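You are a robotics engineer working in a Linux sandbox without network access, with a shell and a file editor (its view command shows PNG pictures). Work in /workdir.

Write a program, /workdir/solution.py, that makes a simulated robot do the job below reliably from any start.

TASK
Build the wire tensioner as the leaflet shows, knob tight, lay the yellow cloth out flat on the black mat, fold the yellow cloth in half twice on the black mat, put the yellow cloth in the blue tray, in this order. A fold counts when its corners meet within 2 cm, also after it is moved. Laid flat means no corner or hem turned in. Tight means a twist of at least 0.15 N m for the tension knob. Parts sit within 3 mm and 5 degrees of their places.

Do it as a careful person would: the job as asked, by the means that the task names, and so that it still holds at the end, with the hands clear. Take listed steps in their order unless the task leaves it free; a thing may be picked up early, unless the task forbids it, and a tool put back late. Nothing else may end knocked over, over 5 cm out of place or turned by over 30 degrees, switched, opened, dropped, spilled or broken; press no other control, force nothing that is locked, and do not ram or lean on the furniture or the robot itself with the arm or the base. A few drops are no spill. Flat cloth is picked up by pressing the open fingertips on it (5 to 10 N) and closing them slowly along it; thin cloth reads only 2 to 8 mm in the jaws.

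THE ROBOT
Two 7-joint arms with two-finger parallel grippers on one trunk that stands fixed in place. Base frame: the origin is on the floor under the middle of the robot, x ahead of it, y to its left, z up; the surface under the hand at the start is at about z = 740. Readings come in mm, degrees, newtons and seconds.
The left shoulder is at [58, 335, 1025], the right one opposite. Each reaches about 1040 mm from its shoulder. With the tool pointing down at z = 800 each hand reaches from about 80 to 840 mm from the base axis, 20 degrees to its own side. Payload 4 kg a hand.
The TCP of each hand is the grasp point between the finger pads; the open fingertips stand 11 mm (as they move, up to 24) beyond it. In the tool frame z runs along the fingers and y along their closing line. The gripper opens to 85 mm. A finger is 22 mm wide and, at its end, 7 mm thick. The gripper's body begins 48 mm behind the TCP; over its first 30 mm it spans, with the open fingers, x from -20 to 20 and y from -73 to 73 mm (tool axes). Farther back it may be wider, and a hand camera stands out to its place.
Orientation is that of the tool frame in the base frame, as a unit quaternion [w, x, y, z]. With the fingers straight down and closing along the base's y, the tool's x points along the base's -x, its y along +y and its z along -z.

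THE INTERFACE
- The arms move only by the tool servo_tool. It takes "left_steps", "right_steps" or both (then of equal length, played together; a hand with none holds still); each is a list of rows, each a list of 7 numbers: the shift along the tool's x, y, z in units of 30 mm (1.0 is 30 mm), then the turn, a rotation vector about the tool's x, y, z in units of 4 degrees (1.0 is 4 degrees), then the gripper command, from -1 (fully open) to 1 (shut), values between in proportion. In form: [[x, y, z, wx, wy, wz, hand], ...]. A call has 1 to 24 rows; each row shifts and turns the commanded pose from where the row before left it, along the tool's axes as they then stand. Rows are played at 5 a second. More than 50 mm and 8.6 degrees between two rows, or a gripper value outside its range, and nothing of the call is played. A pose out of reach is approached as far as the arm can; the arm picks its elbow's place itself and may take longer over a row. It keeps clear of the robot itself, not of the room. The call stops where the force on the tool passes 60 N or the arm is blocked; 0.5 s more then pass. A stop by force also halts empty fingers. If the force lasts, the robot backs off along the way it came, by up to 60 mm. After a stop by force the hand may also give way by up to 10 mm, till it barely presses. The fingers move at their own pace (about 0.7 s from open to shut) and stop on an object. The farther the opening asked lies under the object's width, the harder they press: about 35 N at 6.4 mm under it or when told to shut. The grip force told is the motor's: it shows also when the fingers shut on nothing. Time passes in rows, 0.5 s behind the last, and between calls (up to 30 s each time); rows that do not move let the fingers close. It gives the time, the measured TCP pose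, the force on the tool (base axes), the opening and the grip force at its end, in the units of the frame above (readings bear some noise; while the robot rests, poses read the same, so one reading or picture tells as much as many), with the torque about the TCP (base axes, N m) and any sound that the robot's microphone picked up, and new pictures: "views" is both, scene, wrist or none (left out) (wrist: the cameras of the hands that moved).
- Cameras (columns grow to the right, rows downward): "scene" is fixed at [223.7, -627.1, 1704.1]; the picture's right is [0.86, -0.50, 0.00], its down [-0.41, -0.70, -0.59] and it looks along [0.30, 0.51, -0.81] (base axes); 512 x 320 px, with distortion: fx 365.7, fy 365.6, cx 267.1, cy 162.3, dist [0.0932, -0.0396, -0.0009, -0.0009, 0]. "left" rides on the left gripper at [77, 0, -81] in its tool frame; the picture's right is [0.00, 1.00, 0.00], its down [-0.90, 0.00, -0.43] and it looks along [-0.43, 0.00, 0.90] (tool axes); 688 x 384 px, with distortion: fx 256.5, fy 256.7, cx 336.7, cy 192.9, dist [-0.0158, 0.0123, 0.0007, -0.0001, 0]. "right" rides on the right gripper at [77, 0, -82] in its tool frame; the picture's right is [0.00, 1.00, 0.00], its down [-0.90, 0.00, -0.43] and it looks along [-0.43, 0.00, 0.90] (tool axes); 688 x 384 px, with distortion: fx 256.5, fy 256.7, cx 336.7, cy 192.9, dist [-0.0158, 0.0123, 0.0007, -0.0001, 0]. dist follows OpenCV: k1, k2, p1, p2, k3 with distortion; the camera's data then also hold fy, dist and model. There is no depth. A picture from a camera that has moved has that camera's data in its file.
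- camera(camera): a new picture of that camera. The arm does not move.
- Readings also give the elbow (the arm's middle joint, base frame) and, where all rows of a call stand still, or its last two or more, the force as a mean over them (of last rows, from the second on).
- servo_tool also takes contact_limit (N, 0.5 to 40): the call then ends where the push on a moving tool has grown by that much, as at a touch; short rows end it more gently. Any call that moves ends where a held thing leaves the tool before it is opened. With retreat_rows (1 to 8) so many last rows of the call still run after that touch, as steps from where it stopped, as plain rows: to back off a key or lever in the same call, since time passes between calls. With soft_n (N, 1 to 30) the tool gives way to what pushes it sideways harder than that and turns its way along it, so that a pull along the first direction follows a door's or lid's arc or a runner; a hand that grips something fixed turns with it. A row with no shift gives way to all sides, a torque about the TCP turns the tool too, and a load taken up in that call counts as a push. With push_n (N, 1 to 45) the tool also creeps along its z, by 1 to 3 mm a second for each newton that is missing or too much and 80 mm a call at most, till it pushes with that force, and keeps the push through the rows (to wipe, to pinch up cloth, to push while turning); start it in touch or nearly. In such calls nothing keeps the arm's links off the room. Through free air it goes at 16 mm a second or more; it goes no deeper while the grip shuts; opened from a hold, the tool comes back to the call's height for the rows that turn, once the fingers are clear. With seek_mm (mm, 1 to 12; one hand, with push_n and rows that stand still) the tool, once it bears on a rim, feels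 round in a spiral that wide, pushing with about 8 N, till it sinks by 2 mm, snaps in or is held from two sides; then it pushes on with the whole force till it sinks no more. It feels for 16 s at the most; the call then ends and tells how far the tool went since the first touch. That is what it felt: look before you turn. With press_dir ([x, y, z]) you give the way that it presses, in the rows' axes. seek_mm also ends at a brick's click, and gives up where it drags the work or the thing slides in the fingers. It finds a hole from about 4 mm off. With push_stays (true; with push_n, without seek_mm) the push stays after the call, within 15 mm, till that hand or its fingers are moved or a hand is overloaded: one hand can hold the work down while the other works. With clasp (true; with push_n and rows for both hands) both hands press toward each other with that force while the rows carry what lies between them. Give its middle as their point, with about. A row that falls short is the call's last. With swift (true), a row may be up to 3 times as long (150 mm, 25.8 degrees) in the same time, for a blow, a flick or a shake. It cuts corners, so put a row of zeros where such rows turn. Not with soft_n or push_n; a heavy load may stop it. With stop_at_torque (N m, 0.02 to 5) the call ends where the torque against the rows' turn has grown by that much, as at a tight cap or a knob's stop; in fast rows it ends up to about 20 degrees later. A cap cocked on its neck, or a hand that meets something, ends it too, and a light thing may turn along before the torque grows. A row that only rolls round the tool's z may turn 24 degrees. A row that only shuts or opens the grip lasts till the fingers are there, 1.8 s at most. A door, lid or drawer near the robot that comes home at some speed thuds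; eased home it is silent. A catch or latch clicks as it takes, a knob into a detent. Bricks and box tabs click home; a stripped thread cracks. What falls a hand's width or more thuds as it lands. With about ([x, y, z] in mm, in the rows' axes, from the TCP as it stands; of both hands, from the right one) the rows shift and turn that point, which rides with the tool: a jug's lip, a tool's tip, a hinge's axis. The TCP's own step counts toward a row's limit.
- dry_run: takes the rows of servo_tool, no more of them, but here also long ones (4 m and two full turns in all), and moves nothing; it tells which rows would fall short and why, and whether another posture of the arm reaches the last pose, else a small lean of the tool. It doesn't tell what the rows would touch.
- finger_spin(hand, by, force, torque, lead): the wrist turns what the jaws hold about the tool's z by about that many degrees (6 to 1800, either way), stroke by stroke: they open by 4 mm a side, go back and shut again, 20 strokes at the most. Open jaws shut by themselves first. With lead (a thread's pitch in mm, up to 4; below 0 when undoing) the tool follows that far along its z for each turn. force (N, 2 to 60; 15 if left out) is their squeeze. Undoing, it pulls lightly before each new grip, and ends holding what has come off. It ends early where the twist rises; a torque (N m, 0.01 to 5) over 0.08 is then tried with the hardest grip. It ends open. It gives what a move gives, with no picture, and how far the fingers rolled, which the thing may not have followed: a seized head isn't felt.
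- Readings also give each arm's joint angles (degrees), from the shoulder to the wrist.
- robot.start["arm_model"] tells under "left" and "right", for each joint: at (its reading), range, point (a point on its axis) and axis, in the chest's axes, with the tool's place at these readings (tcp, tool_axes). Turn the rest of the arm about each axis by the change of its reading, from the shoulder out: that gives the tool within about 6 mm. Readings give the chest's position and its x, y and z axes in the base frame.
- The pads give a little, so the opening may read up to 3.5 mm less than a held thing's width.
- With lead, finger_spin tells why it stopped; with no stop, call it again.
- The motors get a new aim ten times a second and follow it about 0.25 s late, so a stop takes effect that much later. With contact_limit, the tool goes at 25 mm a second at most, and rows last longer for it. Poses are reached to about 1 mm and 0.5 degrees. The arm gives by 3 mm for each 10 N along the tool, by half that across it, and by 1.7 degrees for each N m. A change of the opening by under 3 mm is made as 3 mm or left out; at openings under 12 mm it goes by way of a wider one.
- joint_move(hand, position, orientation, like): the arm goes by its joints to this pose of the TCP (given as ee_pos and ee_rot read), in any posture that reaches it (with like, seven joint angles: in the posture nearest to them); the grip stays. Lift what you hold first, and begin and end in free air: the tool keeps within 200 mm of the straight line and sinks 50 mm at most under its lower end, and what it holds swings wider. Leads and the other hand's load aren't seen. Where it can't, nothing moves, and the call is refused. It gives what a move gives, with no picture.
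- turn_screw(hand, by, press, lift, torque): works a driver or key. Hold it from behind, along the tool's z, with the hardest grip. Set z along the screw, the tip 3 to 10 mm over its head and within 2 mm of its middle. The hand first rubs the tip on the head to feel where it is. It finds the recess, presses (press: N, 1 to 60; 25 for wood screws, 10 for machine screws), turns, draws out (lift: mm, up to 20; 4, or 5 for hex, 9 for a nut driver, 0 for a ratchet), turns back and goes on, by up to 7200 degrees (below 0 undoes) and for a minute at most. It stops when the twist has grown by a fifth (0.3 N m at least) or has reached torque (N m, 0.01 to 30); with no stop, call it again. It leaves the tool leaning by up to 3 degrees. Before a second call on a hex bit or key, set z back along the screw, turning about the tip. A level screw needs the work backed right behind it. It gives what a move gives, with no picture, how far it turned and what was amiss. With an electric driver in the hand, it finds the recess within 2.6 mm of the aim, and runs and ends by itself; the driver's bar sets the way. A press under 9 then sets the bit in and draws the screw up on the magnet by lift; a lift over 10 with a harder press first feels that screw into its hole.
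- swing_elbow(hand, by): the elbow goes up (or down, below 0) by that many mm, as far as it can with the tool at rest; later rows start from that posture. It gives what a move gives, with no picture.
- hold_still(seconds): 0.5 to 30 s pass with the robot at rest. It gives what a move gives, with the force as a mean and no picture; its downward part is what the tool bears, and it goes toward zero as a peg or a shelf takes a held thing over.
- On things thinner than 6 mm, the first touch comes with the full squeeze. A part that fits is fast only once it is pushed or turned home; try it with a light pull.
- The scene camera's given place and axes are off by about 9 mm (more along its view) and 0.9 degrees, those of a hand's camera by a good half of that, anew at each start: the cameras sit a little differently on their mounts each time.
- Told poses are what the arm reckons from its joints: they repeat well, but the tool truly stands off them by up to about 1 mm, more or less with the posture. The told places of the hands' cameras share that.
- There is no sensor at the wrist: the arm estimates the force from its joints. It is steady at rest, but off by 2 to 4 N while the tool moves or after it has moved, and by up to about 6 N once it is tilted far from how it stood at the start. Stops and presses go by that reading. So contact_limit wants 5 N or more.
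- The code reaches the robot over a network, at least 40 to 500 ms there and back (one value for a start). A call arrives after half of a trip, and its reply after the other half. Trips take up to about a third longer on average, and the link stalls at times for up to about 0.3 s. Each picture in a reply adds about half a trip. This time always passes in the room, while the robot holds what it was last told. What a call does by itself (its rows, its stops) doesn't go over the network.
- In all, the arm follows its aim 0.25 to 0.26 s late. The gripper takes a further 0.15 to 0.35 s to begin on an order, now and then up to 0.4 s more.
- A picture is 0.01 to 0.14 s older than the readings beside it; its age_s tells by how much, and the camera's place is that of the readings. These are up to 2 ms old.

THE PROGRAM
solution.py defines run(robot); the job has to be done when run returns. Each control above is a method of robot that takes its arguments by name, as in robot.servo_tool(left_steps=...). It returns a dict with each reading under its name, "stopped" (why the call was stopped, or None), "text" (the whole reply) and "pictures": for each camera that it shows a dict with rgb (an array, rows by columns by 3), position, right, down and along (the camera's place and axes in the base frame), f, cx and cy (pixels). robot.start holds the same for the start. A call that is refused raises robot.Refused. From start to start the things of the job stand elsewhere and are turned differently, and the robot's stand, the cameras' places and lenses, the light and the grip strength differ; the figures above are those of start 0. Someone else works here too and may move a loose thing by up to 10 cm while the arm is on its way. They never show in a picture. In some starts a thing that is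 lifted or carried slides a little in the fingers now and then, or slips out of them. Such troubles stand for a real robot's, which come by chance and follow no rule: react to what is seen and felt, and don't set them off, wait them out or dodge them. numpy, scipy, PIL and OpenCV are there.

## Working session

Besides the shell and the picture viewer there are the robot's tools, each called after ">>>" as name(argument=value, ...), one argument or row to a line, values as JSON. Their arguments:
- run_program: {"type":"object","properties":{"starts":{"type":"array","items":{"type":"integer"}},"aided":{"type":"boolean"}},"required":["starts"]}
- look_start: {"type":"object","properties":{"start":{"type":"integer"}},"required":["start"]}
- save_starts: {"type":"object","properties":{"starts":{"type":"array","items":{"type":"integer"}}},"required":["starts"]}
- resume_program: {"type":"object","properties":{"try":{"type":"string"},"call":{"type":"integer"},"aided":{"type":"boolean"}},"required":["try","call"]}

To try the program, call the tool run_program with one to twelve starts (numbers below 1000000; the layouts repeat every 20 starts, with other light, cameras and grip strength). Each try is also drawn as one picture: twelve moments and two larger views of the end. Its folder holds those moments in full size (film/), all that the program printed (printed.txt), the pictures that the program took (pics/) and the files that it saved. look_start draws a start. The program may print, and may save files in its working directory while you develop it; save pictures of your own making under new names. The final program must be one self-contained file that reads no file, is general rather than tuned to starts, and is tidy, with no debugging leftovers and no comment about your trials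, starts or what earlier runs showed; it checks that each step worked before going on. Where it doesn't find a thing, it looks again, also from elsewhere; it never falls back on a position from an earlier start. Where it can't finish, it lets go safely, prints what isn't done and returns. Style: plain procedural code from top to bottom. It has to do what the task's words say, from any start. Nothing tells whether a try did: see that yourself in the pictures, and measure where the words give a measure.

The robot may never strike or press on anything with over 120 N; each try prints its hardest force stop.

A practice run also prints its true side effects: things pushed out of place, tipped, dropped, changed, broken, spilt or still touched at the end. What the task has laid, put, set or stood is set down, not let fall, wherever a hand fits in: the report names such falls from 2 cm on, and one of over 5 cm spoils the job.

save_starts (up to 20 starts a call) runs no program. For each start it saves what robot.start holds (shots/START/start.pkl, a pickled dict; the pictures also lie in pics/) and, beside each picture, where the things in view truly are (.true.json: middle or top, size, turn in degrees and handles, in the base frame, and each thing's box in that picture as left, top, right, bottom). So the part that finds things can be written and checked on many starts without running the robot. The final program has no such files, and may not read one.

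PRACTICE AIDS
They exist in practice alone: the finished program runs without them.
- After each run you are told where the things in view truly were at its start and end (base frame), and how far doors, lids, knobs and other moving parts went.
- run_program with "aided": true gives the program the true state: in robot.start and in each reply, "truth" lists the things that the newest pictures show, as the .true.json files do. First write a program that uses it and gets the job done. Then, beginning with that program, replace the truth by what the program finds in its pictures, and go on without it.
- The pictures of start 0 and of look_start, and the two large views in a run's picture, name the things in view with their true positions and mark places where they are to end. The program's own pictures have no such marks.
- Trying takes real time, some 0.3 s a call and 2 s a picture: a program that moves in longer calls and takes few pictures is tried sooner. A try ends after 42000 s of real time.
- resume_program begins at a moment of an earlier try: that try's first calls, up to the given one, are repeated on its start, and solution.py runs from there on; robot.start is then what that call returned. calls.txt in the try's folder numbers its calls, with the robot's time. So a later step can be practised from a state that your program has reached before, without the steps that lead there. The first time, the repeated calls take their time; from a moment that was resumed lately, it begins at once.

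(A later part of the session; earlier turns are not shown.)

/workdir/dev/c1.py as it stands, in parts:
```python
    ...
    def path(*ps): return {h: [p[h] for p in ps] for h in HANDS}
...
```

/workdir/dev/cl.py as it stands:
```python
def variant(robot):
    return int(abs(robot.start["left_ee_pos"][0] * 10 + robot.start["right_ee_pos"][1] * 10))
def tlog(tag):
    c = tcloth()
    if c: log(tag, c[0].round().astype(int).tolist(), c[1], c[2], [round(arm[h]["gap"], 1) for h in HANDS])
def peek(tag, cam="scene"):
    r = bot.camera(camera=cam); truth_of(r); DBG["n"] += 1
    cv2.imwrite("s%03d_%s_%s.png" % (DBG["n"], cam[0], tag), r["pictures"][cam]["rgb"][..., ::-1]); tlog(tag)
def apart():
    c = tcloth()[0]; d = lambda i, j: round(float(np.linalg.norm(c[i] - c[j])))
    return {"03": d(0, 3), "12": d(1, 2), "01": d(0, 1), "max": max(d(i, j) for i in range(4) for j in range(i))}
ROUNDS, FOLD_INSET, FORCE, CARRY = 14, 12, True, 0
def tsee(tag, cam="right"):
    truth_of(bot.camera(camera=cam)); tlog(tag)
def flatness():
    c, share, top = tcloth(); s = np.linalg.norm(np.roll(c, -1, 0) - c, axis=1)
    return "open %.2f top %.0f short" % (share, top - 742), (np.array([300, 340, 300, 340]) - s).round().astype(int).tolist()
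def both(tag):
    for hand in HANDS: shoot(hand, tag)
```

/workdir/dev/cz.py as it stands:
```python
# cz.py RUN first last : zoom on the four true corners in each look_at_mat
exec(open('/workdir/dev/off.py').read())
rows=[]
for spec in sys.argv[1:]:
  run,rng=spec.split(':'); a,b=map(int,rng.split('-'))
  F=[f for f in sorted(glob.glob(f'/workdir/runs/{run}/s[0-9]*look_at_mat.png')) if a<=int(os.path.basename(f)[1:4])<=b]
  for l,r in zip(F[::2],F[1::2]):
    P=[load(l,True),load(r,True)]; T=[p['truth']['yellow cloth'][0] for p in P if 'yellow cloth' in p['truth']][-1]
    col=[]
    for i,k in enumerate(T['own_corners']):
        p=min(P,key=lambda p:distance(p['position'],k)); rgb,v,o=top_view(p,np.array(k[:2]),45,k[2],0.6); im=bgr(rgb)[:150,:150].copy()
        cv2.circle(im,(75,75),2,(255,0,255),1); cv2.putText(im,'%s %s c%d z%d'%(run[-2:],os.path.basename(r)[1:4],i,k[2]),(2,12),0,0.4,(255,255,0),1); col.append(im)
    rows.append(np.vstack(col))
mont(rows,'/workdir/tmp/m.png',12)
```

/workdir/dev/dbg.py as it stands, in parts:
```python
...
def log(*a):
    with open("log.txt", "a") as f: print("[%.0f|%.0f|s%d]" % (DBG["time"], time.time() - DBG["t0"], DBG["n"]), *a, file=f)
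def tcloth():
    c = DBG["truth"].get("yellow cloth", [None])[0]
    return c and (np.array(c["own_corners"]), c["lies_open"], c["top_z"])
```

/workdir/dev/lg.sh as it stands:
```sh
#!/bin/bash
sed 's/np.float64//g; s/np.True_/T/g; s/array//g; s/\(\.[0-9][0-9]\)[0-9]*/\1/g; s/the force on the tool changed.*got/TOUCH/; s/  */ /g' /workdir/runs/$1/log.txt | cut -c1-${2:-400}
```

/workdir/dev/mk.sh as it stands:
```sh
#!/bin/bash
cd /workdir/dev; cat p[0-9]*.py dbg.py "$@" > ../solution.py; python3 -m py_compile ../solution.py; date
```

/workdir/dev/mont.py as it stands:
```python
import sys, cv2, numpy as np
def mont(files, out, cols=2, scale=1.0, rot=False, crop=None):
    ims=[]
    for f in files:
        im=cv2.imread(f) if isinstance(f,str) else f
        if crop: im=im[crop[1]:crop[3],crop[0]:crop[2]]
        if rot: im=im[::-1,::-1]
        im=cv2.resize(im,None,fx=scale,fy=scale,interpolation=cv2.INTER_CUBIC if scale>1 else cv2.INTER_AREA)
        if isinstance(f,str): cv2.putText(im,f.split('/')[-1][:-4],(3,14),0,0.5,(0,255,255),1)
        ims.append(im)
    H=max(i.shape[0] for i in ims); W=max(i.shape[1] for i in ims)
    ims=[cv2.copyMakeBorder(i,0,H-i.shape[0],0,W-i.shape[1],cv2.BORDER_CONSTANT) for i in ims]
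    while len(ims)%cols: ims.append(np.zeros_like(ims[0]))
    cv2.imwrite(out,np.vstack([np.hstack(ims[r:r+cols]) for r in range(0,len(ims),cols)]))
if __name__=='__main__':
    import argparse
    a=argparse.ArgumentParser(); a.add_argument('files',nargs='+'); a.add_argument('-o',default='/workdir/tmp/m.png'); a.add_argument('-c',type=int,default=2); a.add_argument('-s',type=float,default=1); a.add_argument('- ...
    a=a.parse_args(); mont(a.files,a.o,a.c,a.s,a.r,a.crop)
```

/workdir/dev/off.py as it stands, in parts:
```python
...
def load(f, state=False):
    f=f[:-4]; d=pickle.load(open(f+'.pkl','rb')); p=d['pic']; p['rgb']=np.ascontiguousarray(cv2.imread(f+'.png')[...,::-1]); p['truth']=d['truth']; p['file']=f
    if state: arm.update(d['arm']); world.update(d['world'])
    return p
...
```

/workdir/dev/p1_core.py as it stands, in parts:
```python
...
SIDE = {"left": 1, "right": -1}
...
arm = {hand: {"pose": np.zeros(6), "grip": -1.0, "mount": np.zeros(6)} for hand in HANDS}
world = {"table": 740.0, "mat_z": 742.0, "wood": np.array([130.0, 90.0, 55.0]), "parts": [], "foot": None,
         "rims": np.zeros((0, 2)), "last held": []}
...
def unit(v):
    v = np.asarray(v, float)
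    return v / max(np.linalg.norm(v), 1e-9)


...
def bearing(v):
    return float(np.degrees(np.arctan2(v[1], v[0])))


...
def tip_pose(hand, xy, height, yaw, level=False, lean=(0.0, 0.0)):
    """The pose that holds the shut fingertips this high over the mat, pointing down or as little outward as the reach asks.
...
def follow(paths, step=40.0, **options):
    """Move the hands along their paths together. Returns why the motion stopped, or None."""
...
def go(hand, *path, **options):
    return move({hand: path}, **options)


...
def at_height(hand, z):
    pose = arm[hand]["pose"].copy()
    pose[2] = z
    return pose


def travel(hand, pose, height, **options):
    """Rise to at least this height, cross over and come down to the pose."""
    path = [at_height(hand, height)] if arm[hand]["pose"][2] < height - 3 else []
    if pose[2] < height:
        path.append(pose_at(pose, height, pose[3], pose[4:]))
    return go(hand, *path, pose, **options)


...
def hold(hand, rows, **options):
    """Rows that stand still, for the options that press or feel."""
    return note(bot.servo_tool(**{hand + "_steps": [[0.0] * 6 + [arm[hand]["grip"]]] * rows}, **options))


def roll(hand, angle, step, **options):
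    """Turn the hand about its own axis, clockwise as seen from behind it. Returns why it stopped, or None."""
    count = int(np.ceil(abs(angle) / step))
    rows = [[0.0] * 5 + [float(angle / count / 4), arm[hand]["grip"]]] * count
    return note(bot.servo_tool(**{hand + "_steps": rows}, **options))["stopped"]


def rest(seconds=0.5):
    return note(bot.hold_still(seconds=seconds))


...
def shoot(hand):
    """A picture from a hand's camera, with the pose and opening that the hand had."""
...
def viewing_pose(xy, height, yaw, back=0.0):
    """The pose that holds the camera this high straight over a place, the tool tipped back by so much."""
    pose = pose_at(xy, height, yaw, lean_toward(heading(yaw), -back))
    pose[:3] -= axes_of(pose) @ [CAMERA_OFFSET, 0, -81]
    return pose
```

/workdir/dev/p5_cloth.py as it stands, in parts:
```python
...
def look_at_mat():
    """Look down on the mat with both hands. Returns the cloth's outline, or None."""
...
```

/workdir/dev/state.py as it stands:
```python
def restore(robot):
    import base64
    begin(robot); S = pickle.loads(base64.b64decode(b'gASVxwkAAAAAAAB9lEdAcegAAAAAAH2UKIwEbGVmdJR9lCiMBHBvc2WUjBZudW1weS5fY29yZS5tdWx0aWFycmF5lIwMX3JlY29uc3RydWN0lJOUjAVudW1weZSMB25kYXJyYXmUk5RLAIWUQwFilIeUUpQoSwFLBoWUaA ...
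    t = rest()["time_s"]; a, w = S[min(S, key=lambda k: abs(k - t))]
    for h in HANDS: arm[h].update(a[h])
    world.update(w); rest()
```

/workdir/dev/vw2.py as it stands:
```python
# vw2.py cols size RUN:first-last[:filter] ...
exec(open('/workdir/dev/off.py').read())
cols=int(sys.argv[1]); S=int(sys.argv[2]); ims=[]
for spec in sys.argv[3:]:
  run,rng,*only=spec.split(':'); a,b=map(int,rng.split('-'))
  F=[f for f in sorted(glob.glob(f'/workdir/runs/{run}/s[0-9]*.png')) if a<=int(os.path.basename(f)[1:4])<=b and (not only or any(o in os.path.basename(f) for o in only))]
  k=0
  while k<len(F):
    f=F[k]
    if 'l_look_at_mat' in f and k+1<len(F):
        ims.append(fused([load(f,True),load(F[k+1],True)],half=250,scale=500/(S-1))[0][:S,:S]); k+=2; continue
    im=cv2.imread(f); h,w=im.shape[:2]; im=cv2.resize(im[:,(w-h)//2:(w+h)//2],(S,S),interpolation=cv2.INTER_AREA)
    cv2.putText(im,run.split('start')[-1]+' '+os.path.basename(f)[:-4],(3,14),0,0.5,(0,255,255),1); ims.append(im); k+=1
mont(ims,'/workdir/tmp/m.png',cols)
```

>>> resume_program(
  try="040_start27",
  call=118,
  aided=true,
)

```text
start 27: the program ran to its end; ended at 366 s after 41 calls; force stops 0; side effects: tn tub is still touched; picture: runs/042_start27/film.png
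truly, at the start (base frame, mm): tensioner foot middle [486.0, -234.0, 791.0], turned 132.0 degrees; pressure disc middle [556.0, -361.0, 744.0], turned -122.0 degrees; felt pad middle [447.0, -463.0, 745.0], turned -173.0 degrees; felt pad middle [431.0, -367.0, 745.0], turned 151.0 degrees; pressure disc middle [716.0, -202.0, 744.0], turned 176.0 degrees; buffer sleeve middle [775.0, -232.0, 751.0], turned 165.0 degrees; thrust collar middle [585.0, -473.0, 744.0], turned -74.0 degrees; tension knob middle [659.0, -416.0, 748.0], turned 99.0 degrees; yellow cloth middle [771.0, 382.0, 760.0], its own corners [[839.0, 426.0, 781.0], [742.0, 486.0, 745.0], [679.0, 346.0, 776.0], [781.0, 289.0, 745.0]], 24% lying open; black mat top [595.0, 50.0, 742.0], turned -90.0 degrees; tray top [502.0, 408.0, 744.0], turned -91.0 degrees; blue tray middle [502.0, 408.0, 752.0], turned -91.0 degrees
truly, at the end (base frame, mm): tensioner foot middle [486.0, -234.0, 791.0], turned 132.0 degrees; pressure disc middle [556.0, -361.0, 744.0], turned -122.0 degrees; felt pad middle [447.0, -463.0, 745.0], turned -173.0 degrees; felt pad middle [431.0, -367.0, 745.0], turned 151.0 degrees; thrust collar middle [585.0, -473.0, 744.0], turned -74.0 degrees; tension knob middle [659.0, -416.0, 748.0], turned 99.0 degrees; yellow cloth middle [583.0, 83.0, 745.0], its own corners [[739.0, -91.0, 748.0], [441.0, -82.0, 743.0], [431.0, 240.0, 744.0], [708.0, 225.0, 752.0]], 96% lying open; black mat top [595.0, 50.0, 742.0], turned -90.0 degrees; tray top [502.0, 408.0, 744.0], turned -91.0 degrees; white tub middle [771.0, 383.0, 760.0], turned -115.0 degrees; blue tray middle [502.0, 408.0, 752.0], turned -91.0 degrees
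```

```bash
cd /workdir/dev; ./lg.sh 042_start27 | cut -c1-220; cat > cu.py <<'E'
import cv2,numpy as np,glob,sys,os
sys.path.insert(0,'/workdir/dev')
from mont import mont
out=[]
for r in sys.argv[1:]:
  for f in sorted(glob.glob('/workdir/runs/%s/s*.png'%r)):
    if 'look_at' in f: continue
    im=cv2.imread(f); c=cv2.resize(im[110:260,250:440],None,fx=2,fy=2,interpolation=cv2.INTER_CUBIC); cv2.putText(c,os.path.basename(f),(3,14),0,0.5,(255,255,0),1); out.append(c)
mont(out,'/workdir/tmp/m.png',4)
E
python3 cu.py 042_start27
```

```text
[290|3|s2] VIEW [[720, -108, 747], [421, -91, 743], [411, 220, 744], [690, 213, 753]] 0.93 764.0 [85.1, 85.1]
[300|15|s2] wipe 0 0 8 [690.9 213.2 767.9 137. 0.1 -0.1] [-3.5 -0.4 7.1]
[305|20|s3] w0_0_8 [[720, -108, 747], [421, -91, 743], [411, 220, 744], [689, 213, 753]] 0.93 764.0 [85.1, 85.1]
[313|33|s3] wipe 0 0 25 [692.2 212.1 767.6 136.9 0.2 -0.6] [-7.6 1.3 21.5]
[319|39|s4] w0_0_25 [[720, -108, 747], [421, -91, 743], [411, 221, 744], [690, 212, 753]] 0.93 763.0 [85.1, 85.1]
[328|52|s4] wipe 0 0 40 [695. 210.3 767.4 136.9 0.2 -0.8] [-9.3 3. 30.8]
[334|58|s5] w0_0_40 [[720, -108, 747], [421, -91, 743], [414, 222, 743], [690, 211, 753]] 0.92 763.0 [84.7, 85.1]
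[345|73|s5] wipe -5 25 8 [708.3 227.3 767.7 136.3 -0. -0.4] [-3.3 -1.2 9.1]
[350|78|s6] w-5_25_8 [[739, -91, 748], [441, -82, 743], [431, 240, 744], [709, 228, 752]] 0.96 765.0 [85.1, 85.1]
[361|92|s6] wipe 8 -20 8 [698.1 215.1 768.1 136.9 0.1 -0.4] [-0.9 4.4 6.4]
[366|98|s7] w8_-20_8 [[739, -91, 748], [441, -82, 743], [431, 240, 744], [708, 225, 752]] 0.96 764.0 [86.6, 85.1]
```

View /workdir/tmp/m.png

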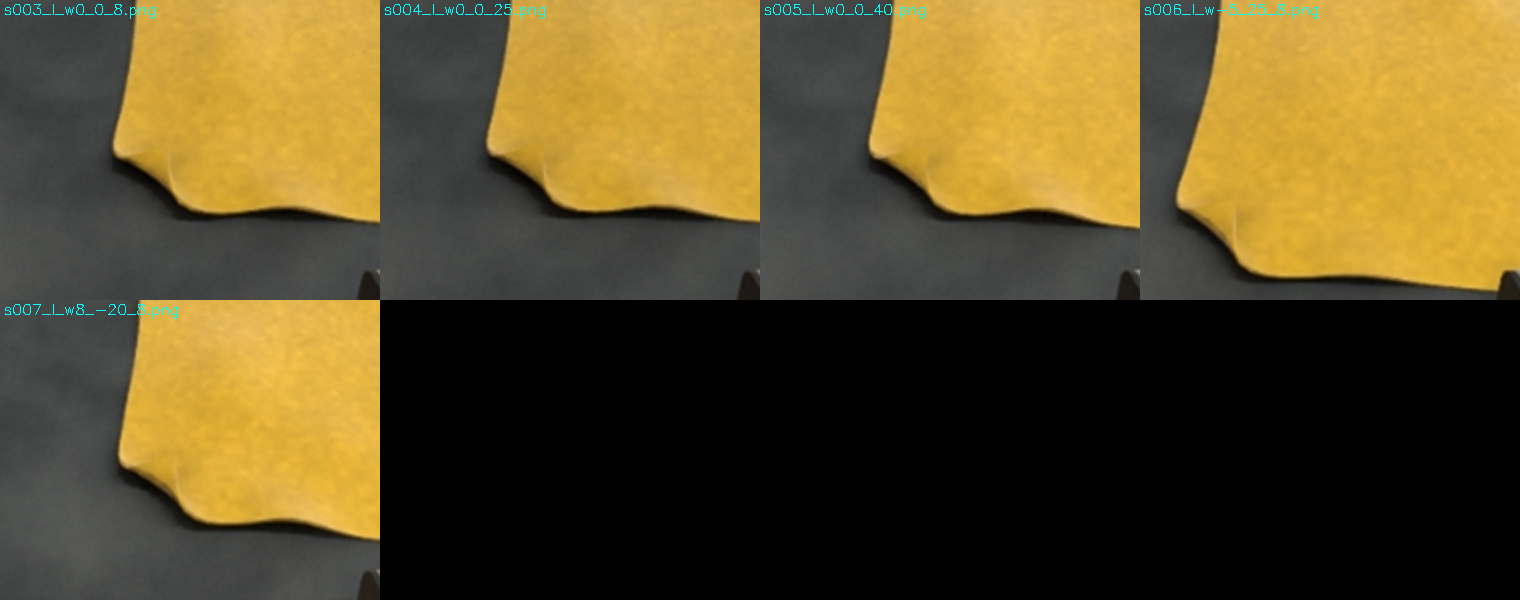

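```bash
cd /workdir/runs; for d in 040_start*; do echo $d $(grep -h "VIEW" $d/log.txt | sed 's/.*|s\([0-9]*\)\] VIEW \[\[[^,]*,[^,]*, \([0-9]*\)\], \[[^,]*,[^,]*, \([0-9]*\)\], \[[^,]*,[^,]*, \([0-9]*\)\], \[[^,]*,[^,]*, \([0-9]*\)\]\] \([0-9.]*\) \([0-9]*\).*/s\1 \2 \3 \4 \5 \6 \7/' | awk '$6>0.9{printf "%s[%d %d %d %d|%s|%d] ",$1,$2-742,$3-742,$4-742,$5-742,$6,$7-742}'); done; cd /workdir/dev; python3 cz.py 040_start24:29-52 040_start30:30-53
```

```text
040_start20 s34[10 1 2 15|0.98|21] s36[1 1 2 9|0.99|16] s38[1 1 2 10|1.0|10]
040_start21 s30[1 1 1 1|0.98|11] s32[1 1 1 1|0.91|25] s34[1 1 1 1|0.97|21] s36[1 1 1 1|0.95|20] s38[1 1 1 1|1.0|6] s40[1 1 1 1|0.92|21] s42[1 1 2 1|0.99|19] s44[1 1 2 1|0.98|13] s46[1 1 2 0|1.0|7] s48[1 1 1 1|0.92|22] s50[1 1 1 1|0.98|20] s52[1 1 1 1|0.99|14]
040_start22 s30[5 1 1 2|0.98|11]
040_start23 s28[0 4 1 2|0.91|20] s30[1 1 1 1|0.98|20] s32[1 1 1 1|1.0|9]
040_start24 s48[2 6 9 7|0.92|17] s50[4 6 3 5|0.97|13] s52[3 1 5 7|0.96|24]
040_start25 s48[1 12 1 1|0.94|24] s52[1 14 1 1|0.92|23]
040_start26 s28[11 1 3 1|0.95|19] s30[11 1 1 1|0.95|21] s32[1 1 1 1|0.92|15] s46[11 1 4 2|0.92|24] s48[12 1 3 1|1.0|12] s50[2 1 1 1|0.91|32] s52[2 1 1 1|0.95|32]
040_start27 s34[5 1 2 11|0.93|22] s36[5 1 1 11|0.94|20] s38[5 1 1 11|0.91|23] s44[5 1 1 13|0.96|20] s46[6 1 1 13|0.94|21]
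040_start28 s34[4 2 1 1|0.98|13] s36[3 2 1 1|1.0|9] s38[3 2 1 1|0.91|30] s40[3 2 1 1|0.97|24] s42[3 1 1 1|1.0|12] s44[2 1 1 1|1.0|6] s46[2 1 1 1|0.92|22] s48[2 2 1 1|1.0|7]
040_start30 s49[1 1 1 9|0.95|15] s51[2 3 1 10|1.0|13] s53[2 1 1 10|0.98|15]
040_start32 s32[1 1 2 1|0.95|24] s34[1 1 1 1|1.0|19] s36[1 1 1 1|0.95|23] s38[1 1 5 1|0.99|9] s40[1 1 1 1|1.0|10]
040_start34 s32[6 1 3 1|0.96|16] s34[6 1 2 1|1.0|6]
```

View /workdir/tmp/m.png

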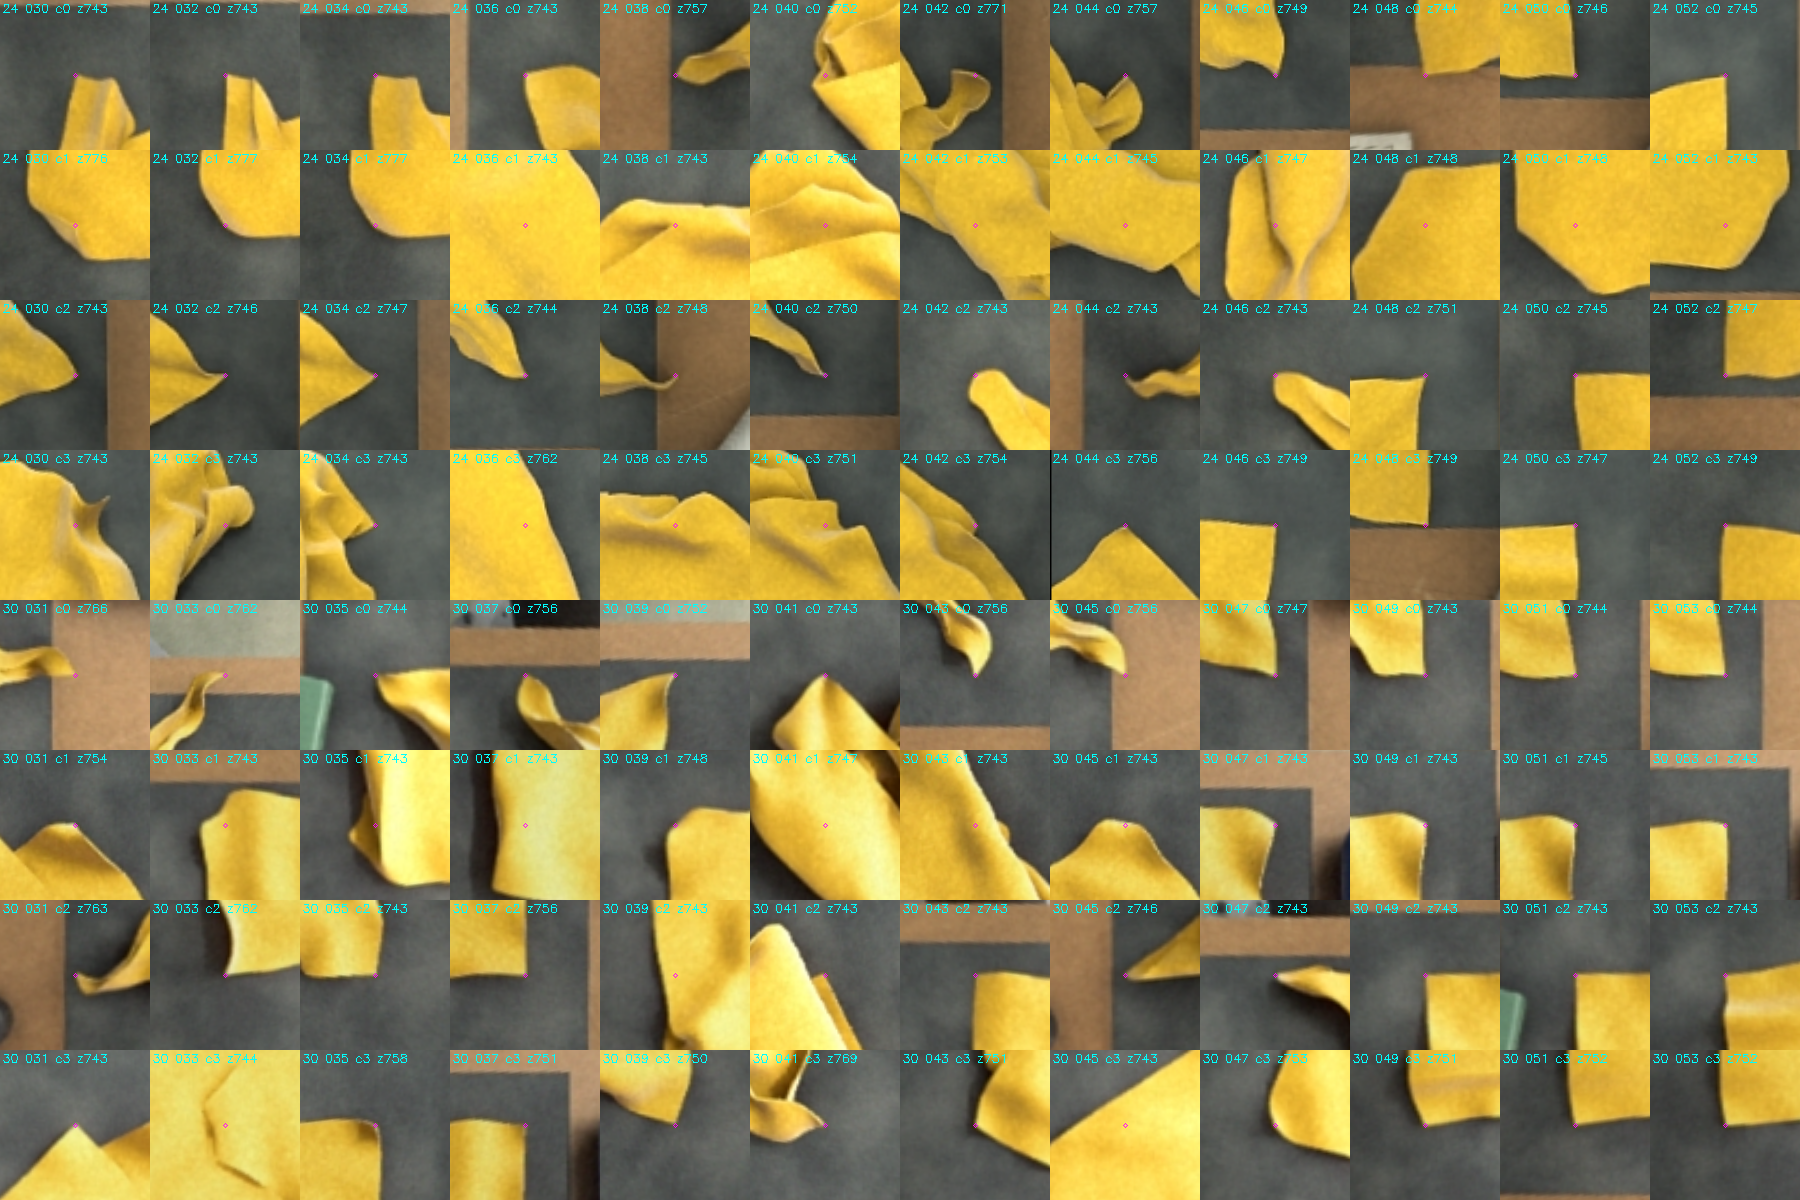

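```bash
cd /workdir/dev; python3 vw2.py 5 360 040_start27:21-30 040_start24:21-30 040_start25:21-30; for s in 24 25; do ./lg.sh 040_start$s | grep -E "VIEW|pinched|heap" | head -11 | cut -c1-170; done
```

```text
[116|221|s20] heap [708. 420.] 4.4 [708. 419.8 785.2 186.9 -0. 0.1]
[135|331|s22] VIEW [[584, 122, 756], [651, 206, 743], [471, 328, 743], [492, 154, 743]] 0.37 786.0 [85.2, 85.2]
[152|358|s22] pinched [('left', 2.0, ([493., 318., 768., 150., 0., -0.]))]
[169|407|s24] VIEW [[335, -91, 757], [405, 91, 743], [603, 263, 743], [402, 162, 743]] 0.37 770.0 [84.8, 85.2]
[184|430|s24] pinched [('left', 2.8, ([582., 247., 766., 226., 0., 0.])), ('right', 2.4, ([ 341., -64., 766., -118., 0., -0.]))]
[206|525|s26] VIEW [[574, -121, 752], [429, 98, 743], [588, 329, 750], [389, 133, 743]] 0.52 768.0 [85.2, 85.2]
[217|552|s26] pinched [('left', 2.4, ([589., 301., 766., 66., 0., -0.])), ('right', 3.6, ([439., 169., 769., -49., 0., -0.]))]
[238|641|s28] VIEW [[574, -56, 743], [536, 191, 766], [293, 238, 754], [320, 15, 743]] 0.71 786.0 [85.2, 85.2]
[249|667|s28] pinched [('left', 8.0, ([350., 3., 769., 81., -0., 0.])), ('right', 2.8, ([ 536., -12., 768., -130., 0., -1.]))]
[273|785|s30] VIEW [[278, -16, 743], [543, 4, 776], [527, 301, 743], [321, 221, 743]] 0.8 776.0 [85.2, 85.2]
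[284|815|s30] pinched [('left', 3.2, ([289., 183., 769., 149., 0., -0.])), ('right', 4.0, ([ 303., -5., 767., -152., 0., -0.]))]
[101|182|s20] heap [630. 362.] 1.9 [630.3 361.6 785.8 183.1 -0.1 -0. ]
[118|249|s22] VIEW [[488, 31, 750], [444, -38, 743], [441, 81, 746], [462, 113, 749]] 0.34 779.0 [85.1, 85.1]
[131|275|s22] pinched [('left', 13.3, ([471., 155., 768., 115., -0., -0.]))]
[146|319|s24] VIEW [[329, -76, 748], [460, 39, 757], [514, 135, 751], [421, -75, 744]] 0.44 776.0 [85.1, 85.1]
[158|348|s24] pinched [('left', 2.3, ([588., 148., 767., 35., -0., 0.])), ('right', 1.9, ([ 338., -50., 767., -115., 0., -1.]))]
[177|449|s26] VIEW [[574, -183, 752], [452, 41, 744], [546, 97, 770], [404, 19, 744]] 0.44 778.0 [85.1, 85.1]
[189|473|s26] pinched [('left', 2.7, ([429., 5., 768., 223., 0., -0.])), ('right', 2.3, ([ 570., -158., 767., -74., 0., -0.]))]
[209|552|s28] VIEW [[276, -98, 745], [546, -66, 760], [579, 219, 743], [307, 123, 743]] 0.77 774.0 [85.1, 85.1]
[219|578|s28] pinched [('left', 4.9, ([580., 162., 768., 187., 0., -0.])), ('right', 2.7, ([ 306., 100., 769., -176., 0., -0.]))]
[242|657|s30] VIEW [[538, -191, 749], [615, 85, 760], [317, 170, 743], [426, -92, 743]] 0.77 768.0 [85.1, 84.7]
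[251|678|s30] pinched [('left', 3.0, ([569., 105., 768., 73., -0., -1.])), ('right', 5.3, ([ 493., -158., 768., -118., 0., -1.]))]
```

View /workdir/tmp/m.png

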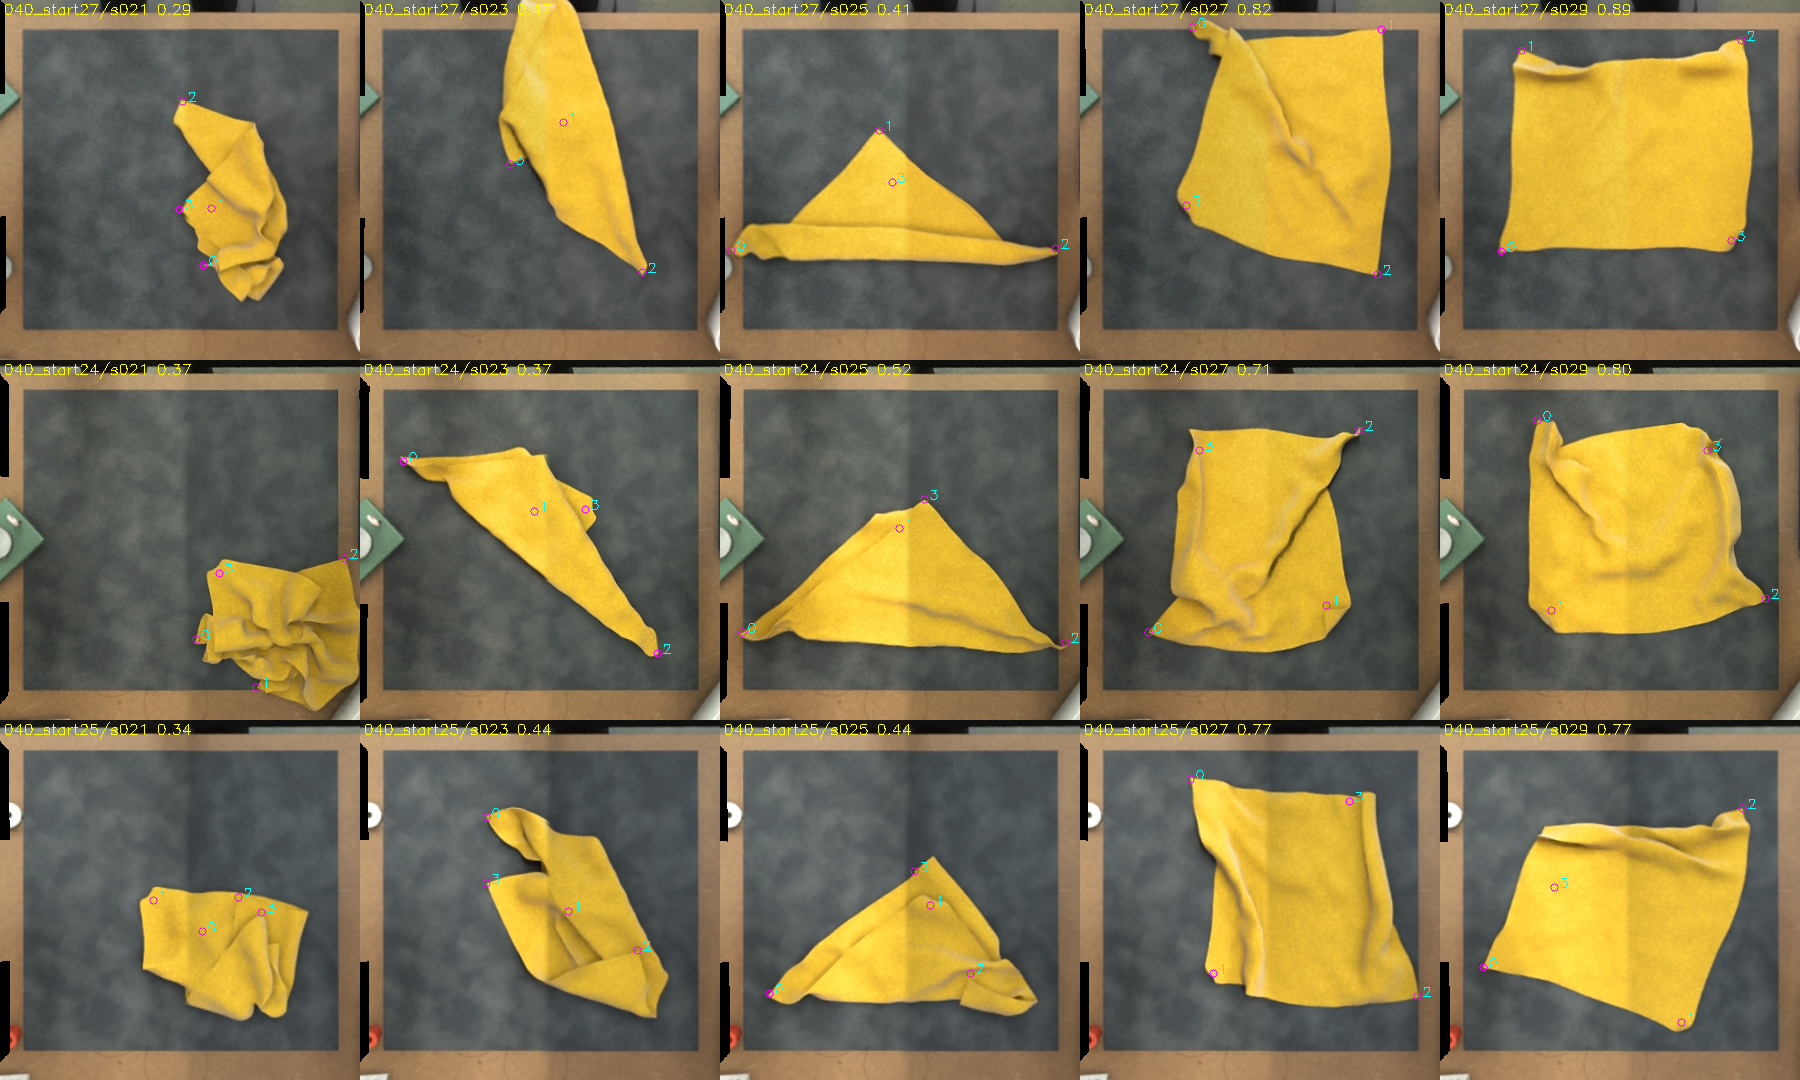

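```bash
cd /workdir/runs; python3 - <<'E'
import glob,pickle,numpy as np,os,collections
R=collections.defaultdict(list)
for d in sorted(glob.glob('/workdir/runs/0*_start*')):
    s=int(d.split('start')[-1]); out=[]
    for f in sorted(glob.glob(d+'/s*_r_look_at_mat.pkl')):
        T=pickle.load(open(f,'rb'))['truth'].get('yellow cloth')
        if not T or T[0]['lies_open']<0.88: continue
        c=np.array(T[0]['own_corners']); sd=np.array([300,340,300,340])-np.linalg.norm(np.roll(c,-1,0)-c,axis=1)
        out.append((T[0]['lies_open'],os.path.basename(f)[:4],(c[:,2]-742).astype(int).tolist(),sd.round().astype(int).tolist()))
    if out: R[s%20].append((os.path.basename(d),len(out),min(out,key=lambda o:max(o[3]))))
for k in sorted(R):
    for r in R[k]: print(k,r)
E
```

```text
0 ('025_start0', 2, (0.94, 's035', [10, 1, 1, 1], [21, 2, -2, 27]))
0 ('040_start20', 4, (1.0, 's038', [1, 1, 2, 10], [2, 2, 0, 5]))
1 ('024_start1', 5, (0.99, 's056', [4, 1, 0, 12], [25, 22, 17, 25]))
1 ('025_start1', 4, (0.95, 's047', [4, 12, 1, 2], [11, 11, 7, 27]))
1 ('040_start21', 12, (1.0, 's038', [1, 1, 1, 1], [0, 3, -1, 3]))
2 ('024_start2', 4, (1.0, 's034', [1, 1, 1, 2], [5, 8, 1, 12]))
2 ('040_start22', 1, (0.98, 's030', [5, 1, 1, 2], [2, 7, 12, 8]))
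3 ('024_start3', 2, (0.98, 's050', [5, 1, 4, 2], [6, 8, 8, 6]))
3 ('040_start23', 3, (1.0, 's032', [1, 1, 1, 1], [3, 4, -1, 2]))
4 ('025_start4', 8, (0.95, 's041', [1, 1, 4, 1], [9, 4, 18, 16]))
4 ('040_start24', 3, (0.96, 's052', [3, 1, 5, 7], [22, 44, 4, 20]))
5 ('016_start5', 1, (0.95, 's028', [1, 1, 1, 1], [11, 0, 21, 59]))
5 ('019_start5', 1, (0.99, 's005', [1, 1, 1, 1], [10, 2, 13, 17]))
5 ('040_start25', 2, (0.94, 's048', [1, 12, 1, 1], [68, 46, 12, 14]))
6 ('025_start6', 6, (0.97, 's058', [1, 1, 1, 5], [6, 15, 43, 7]))
6 ('040_start26', 7, (0.95, 's030', [11, 1, 1, 1], [5, 8, 11, 10]))
7 ('024_start7', 4, (0.99, 's034', [1, 1, 1, 4], [15, 7, -1, 2]))
7 ('040_start27', 7, (0.93, 's034', [5, 1, 2, 11], [0, 29, 21, 18]))
7 ('041_start27', 3, (0.93, 's002', [5, 1, 2, 11], [0, 29, 21, 18]))
7 ('042_start27', 1, (0.93, 's002', [5, 1, 2, 11], [0, 29, 21, 18]))
8 ('024_start8', 3, (0.95, 's044', [2, 1, 3, 1], [22, 29, 22, 16]))
8 ('025_start8', 8, (0.96, 's032', [4, 1, 1, 1], [7, 27, 24, 23]))
8 ('040_start28', 8, (1.0, 's048', [2, 2, 1, 1], [2, 2, 0, 1]))
9 ('025_start9', 2, (1.0, 's033', [4, 1, 1, 4], [5, 6, 1, 7]))
9 ('026_start9', 1, (1.0, 's002', [4, 1, 1, 4], [5, 6, 1, 7]))
9 ('032_start9', 5, (1.0, 's002', [4, 1, 1, 4], [5, 6, 1, 7]))
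9 ('037_start9', 1, (1.0, 's002', [4, 1, 1, 4], [5, 6, 1, 7]))
10 ('025_start10', 2, (0.92, 's047', [12, 1, 1, 1], [32, 6, 32, 43]))
10 ('040_start30', 3, (1.0, 's051', [2, 3, 1, 10], [9, 7, 5, 4]))
11 ('025_start11', 7, (0.97, 's037', [2, 3, 3, 1], [9, 18, 6, 1]))
12 ('040_start32', 5, (1.0, 's040', [1, 1, 1, 1], [1, 8, 9, 2]))
14 ('040_start34', 3, (1.0, 's034', [6, 1, 2, 1], [5, 0, -1, 3]))
```

```bash
cd /workdir/dev; cat > c19.py <<'E'
def closeup(k, tag):
    c = tcloth()[0]; at = c[k][:2]; hand = "left"
    arm[hand]["grip"] = -1.0
    side = np.array([0.0, SIDE[hand]])
    travel(hand, viewing_pose(at + 85 * side, world["table"] + 175, bearing(side), 45), 830, step=48, within=15); shoot(hand, tag); tlog(tag)
def sweep(k, start, stop, height):
    c = tcloth()[0]; at = c[k][:2]; out = unit(unit(at - c[k - 1][:2]) + unit(at - c[(k + 1) % 4][:2])); hand = "left"
    arm[hand]["grip"] = 1.0; yaw = bearing(out) + 90
    travel(hand, tip_pose(hand, at + start * out, 30, yaw, level=True), 830, step=48)
    follow({hand: [tip_pose(hand, at + start * out, height, yaw, level=True)]}, 8)
    for s in (-10, 5, stop):
        follow({hand: [tip_pose(hand, at + s * out, height, yaw, level=True)]}, 5); tsee("at %d" % s); log(arm[hand]["pose"], arm[hand]["force"])
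    go(hand, at_height(hand, 830)); closeup(k, "w%d_%d_%d" % (start, stop, height))
def run(robot):
    restore(robot); outline = look_at_mat(); tlog("VIEW")
    for a in SEQ: sweep(3, *a)
SEQ = [(-45, 30, 8), (-45, 30, 5), (-45, 30, 3)]
E
./mk.sh cl.py state.py c19.py
```

```text
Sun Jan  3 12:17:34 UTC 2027
```

>>> resume_program(
  try="040_start27",
  call=118,
  aided=true,
)

```text
start 27: the program ran to its end; ended at 337 s after 38 calls; force stops 0; side effects: none; picture: runs/043_start27/film.png
truly, at the start (base frame, mm): tensioner foot middle [486.0, -234.0, 791.0], turned 132.0 degrees; pressure disc middle [556.0, -361.0, 744.0], turned -122.0 degrees; felt pad middle [447.0, -463.0, 745.0], turned -173.0 degrees; felt pad middle [431.0, -367.0, 745.0], turned 151.0 degrees; pressure disc middle [716.0, -202.0, 744.0], turned 176.0 degrees; buffer sleeve middle [775.0, -232.0, 751.0], turned 165.0 degrees; thrust collar middle [585.0, -473.0, 744.0], turned -74.0 degrees; tension knob middle [659.0, -416.0, 748.0], turned 99.0 degrees; yellow cloth middle [771.0, 382.0, 760.0], its own corners [[839.0, 426.0, 781.0], [742.0, 486.0, 745.0], [679.0, 346.0, 776.0], [781.0, 289.0, 745.0]], 24% lying open; black mat top [595.0, 50.0, 742.0], turned -90.0 degrees; tray top [502.0, 408.0, 744.0], turned -91.0 degrees; blue tray middle [502.0, 408.0, 752.0], turned -91.0 degrees
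truly, at the end (base frame, mm): tensioner foot middle [486.0, -234.0, 791.0], turned 132.0 degrees; pressure disc middle [556.0, -361.0, 744.0], turned -122.0 degrees; felt pad middle [447.0, -463.0, 745.0], turned -173.0 degrees; felt pad middle [431.0, -367.0, 745.0], turned 151.0 degrees; pressure disc middle [716.0, -202.0, 744.0], turned 176.0 degrees; buffer sleeve middle [775.0, -232.0, 751.0], turned 165.0 degrees; thrust collar middle [585.0, -473.0, 744.0], turned -74.0 degrees; tension knob middle [659.0, -416.0, 748.0], turned 99.0 degrees; yellow cloth middle [565.0, 67.0, 745.0], its own corners [[720.0, -108.0, 747.0], [421.0, -91.0, 743.0], [411.0, 220.0, 744.0], [696.0, 219.0, 762.0]], 93% lying open; black mat top [595.0, 50.0, 742.0], turned -90.0 degrees; tray top [502.0, 408.0, 744.0], turned -91.0 degrees; white tub middle [770.0, 383.0, 760.0], turned -115.0 degrees; blue tray middle [502.0, 408.0, 752.0], turned -91.0 degrees
```

```bash
cd /workdir/dev; ./lg.sh 043_start27 | cut -c1-220; python3 cu.py 043_start27
```

```text
[290|4|s2] VIEW [[720, -108, 747], [421, -91, 743], [411, 220, 744], [690, 213, 753]] 0.93 764.0 [85.1, 85.1]
[296|12|s2] at -10 [[720, -108, 747], [421, -91, 743], [411, 220, 744], [690, 213, 753]] 0.93 764.0 [0.0, 85.1]
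[296|12|s2] [683.4 206.5 774. 136.8 0.1 -0.1] [-2.6 -0.3 0.4]
[298|15|s2] at 5 [[720, -108, 747], [421, -91, 743], [411, 220, 744], [698, 223, 755]] 0.93 764.0 [0.0, 85.1]
[298|15|s2] [693.2 217.1 774.5 137.2 -0.4 0.2] [-3.3 0. -0.8]
[300|19|s2] at 30 [[720, -108, 747], [421, -91, 743], [411, 220, 744], [693, 217, 761]] 0.93 764.0 [0.0, 85.1]
[300|19|s2] [710.4 234.5 774.4 137.1 0.3 0.1] [-2.8 0.6 -0.8]
[304|22|s3] w-45_30_8 [[720, -108, 747], [421, -91, 743], [411, 220, 744], [694, 217, 761]] 0.93 764.0 [85.1, 85.1]
[312|31|s3] at -10 [[720, -108, 747], [421, -91, 743], [411, 220, 744], [696, 220, 761]] 0.93 764.0 [0.0, 85.1]
[312|31|s3] [687.2 209.5 771.5 137.1 -0.1 0. ] [-2.6 0.1 -0.1]
[314|37|s3] at 5 [[720, -108, 747], [421, -91, 743], [411, 220, 744], [705, 231, 752]] 0.94 764.0 [0.0, 85.1]
[314|37|s3] [698. 220.6 770.9 136.8 0.2 -0.2] [-2.3 -1.9 -1.2]
[316|41|s3] at 30 [[720, -108, 747], [421, -91, 743], [411, 220, 744], [695, 218, 762]] 0.93 764.0 [0.0, 85.1]
[316|41|s3] [713.7 238.5 771.6 136.9 0.2 -0.2] [-2.3 0.5 0.3]
[320|44|s4] w-45_30_5 [[720, -108, 747], [421, -91, 743], [411, 220, 744], [695, 218, 762]] 0.93 764.0 [85.1, 85.1]
[328|54|s4] at -10 [[720, -108, 747], [421, -91, 743], [411, 220, 744], [698, 221, 762]] 0.93 764.0 [0.0, 85.1]
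[328|54|s4] [688.2 211.2 769.5 137.2 -0.3 -0.2] [-2.1 -1.2 1.6]
[330|57|s4] at 5 [[720, -108, 747], [421, -91, 743], [411, 220, 744], [707, 233, 749]] 0.94 764.0 [0.0, 85.1]
[330|57|s4] [698. 222. 769.7 137.1 -0. -0. ] [-4.3 -1.9 -0.1]
[332|63|s4] at 30 [[720, -108, 747], [421, -91, 743], [411, 220, 744], [696, 219, 762]] 0.93 764.0 [0.0, 85.1]
[332|63|s4] [715.7 240.2 769. 137.1 -0.1 0.1] [-2.8 -0.6 -1.1]
[337|68|s5] w-45_30_3 [[720, -108, 747], [421, -91, 743], [411, 220, 744], [696, 219, 762]] 0.93 764.0 [85.1, 85.1]
```

View /workdir/tmp/m.png

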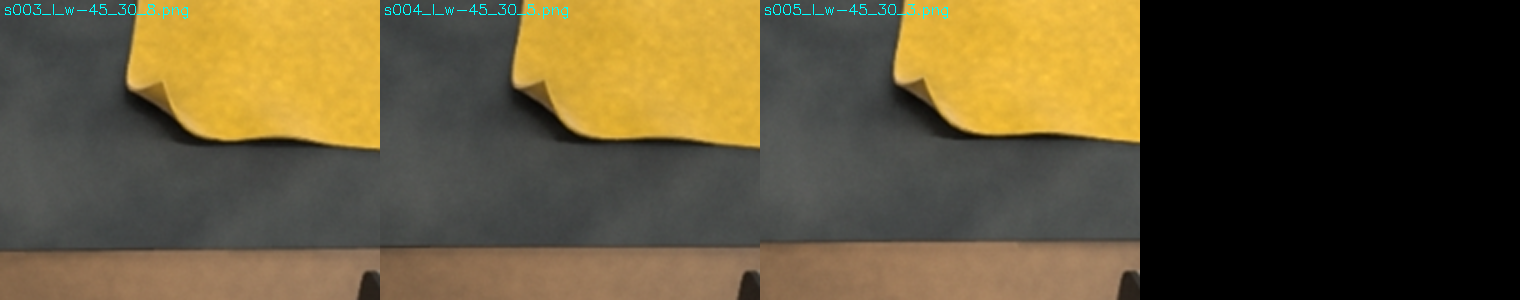

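```bash
cd /workdir/dev; cat > c19.py <<'E'
def closeup(k, tag):
    c = tcloth()[0]; at = c[k][:2]; hand = "left"
    arm[hand]["grip"] = -1.0
    side = np.array([0.0, SIDE[hand]])
    travel(hand, viewing_pose(at + 85 * side, world["table"] + 175, bearing(side), 45), 830, step=48, within=15); shoot(hand, tag); tlog(tag)
def iron(k, at, out, force, seconds):
    hand = "left"
    arm[hand]["grip"] = 1.0; yaw = bearing(out) + 90
    travel(hand, tip_pose(hand, at - 45 * out, 30, yaw, level=True), 830, step=48)
    follow({hand: [tip_pose(hand, at + s * out, 4, yaw, level=True) for s in (-45, 14)]}, 6)
    hold(hand, 5, push_n=force, push_stays=True); tsee("pressed"); rest(seconds); log(arm[hand]["pose"], arm[hand]["force"])
    go(hand, at_height(hand, 830)); tsee("lifted"); closeup(k, "iron%d_%d" % (force, seconds))
def run(robot):
    restore(robot); outline = look_at_mat(); tlog("VIEW"); k = 3
    c = tcloth()[0]; at = c[k][:2]; out = unit(unit(at - c[k - 1][:2]) + unit(at - c[(k + 1) % 4][:2]))
    for a in SEQ: iron(3, at, out, *a)
    rest(30); tsee("later")
SEQ = [(8, 1), (8, 10), (8, 30), (25, 2)]
E
./mk.sh cl.py state.py c19.py
```

```text
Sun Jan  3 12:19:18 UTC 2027
```

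>>> resume_program(
  try="040_start27",
  call=118,
  aided=true,
)

```text
start 27: the program ran to its end; ended at 424 s after 47 calls; force stops 0; side effects: none; picture: runs/044_start27/film.png
truly, at the start (base frame, mm): tensioner foot middle [486.0, -234.0, 791.0], turned 132.0 degrees; pressure disc middle [556.0, -361.0, 744.0], turned -122.0 degrees; felt pad middle [447.0, -463.0, 745.0], turned -173.0 degrees; felt pad middle [431.0, -367.0, 745.0], turned 151.0 degrees; pressure disc middle [716.0, -202.0, 744.0], turned 176.0 degrees; buffer sleeve middle [775.0, -232.0, 751.0], turned 165.0 degrees; thrust collar middle [585.0, -473.0, 744.0], turned -74.0 degrees; tension knob middle [659.0, -416.0, 748.0], turned 99.0 degrees; yellow cloth middle [771.0, 382.0, 760.0], its own corners [[839.0, 426.0, 781.0], [742.0, 486.0, 745.0], [679.0, 346.0, 776.0], [781.0, 289.0, 745.0]], 24% lying open; black mat top [595.0, 50.0, 742.0], turned -90.0 degrees; tray top [502.0, 408.0, 744.0], turned -91.0 degrees; blue tray middle [502.0, 408.0, 752.0], turned -91.0 degrees
truly, at the end (base frame, mm): tensioner foot middle [486.0, -234.0, 791.0], turned 132.0 degrees; pressure disc middle [556.0, -361.0, 744.0], turned -122.0 degrees; felt pad middle [447.0, -463.0, 745.0], turned -173.0 degrees; felt pad middle [431.0, -367.0, 745.0], turned 151.0 degrees; pressure disc middle [716.0, -202.0, 744.0], turned 176.0 degrees; buffer sleeve middle [775.0, -232.0, 751.0], turned 165.0 degrees; thrust collar middle [585.0, -473.0, 744.0], turned -74.0 degrees; tension knob middle [659.0, -416.0, 748.0], turned 99.0 degrees; yellow cloth middle [565.0, 67.0, 745.0], its own corners [[720.0, -108.0, 747.0], [421.0, -91.0, 743.0], [412.0,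 221.0, 744.0], [700.0, 221.0, 761.0]], 93% lying open; black mat top [595.0, 50.0, 742.0], turned -90.0 degrees; tray top [502.0, 408.0, 744.0], turned -91.0 degrees; white tub middle [770.0, 383.0, 760.0], turned -115.0 degrees; blue tray middle [502.0, 408.0, 752.0], turned -91.0 degrees
```

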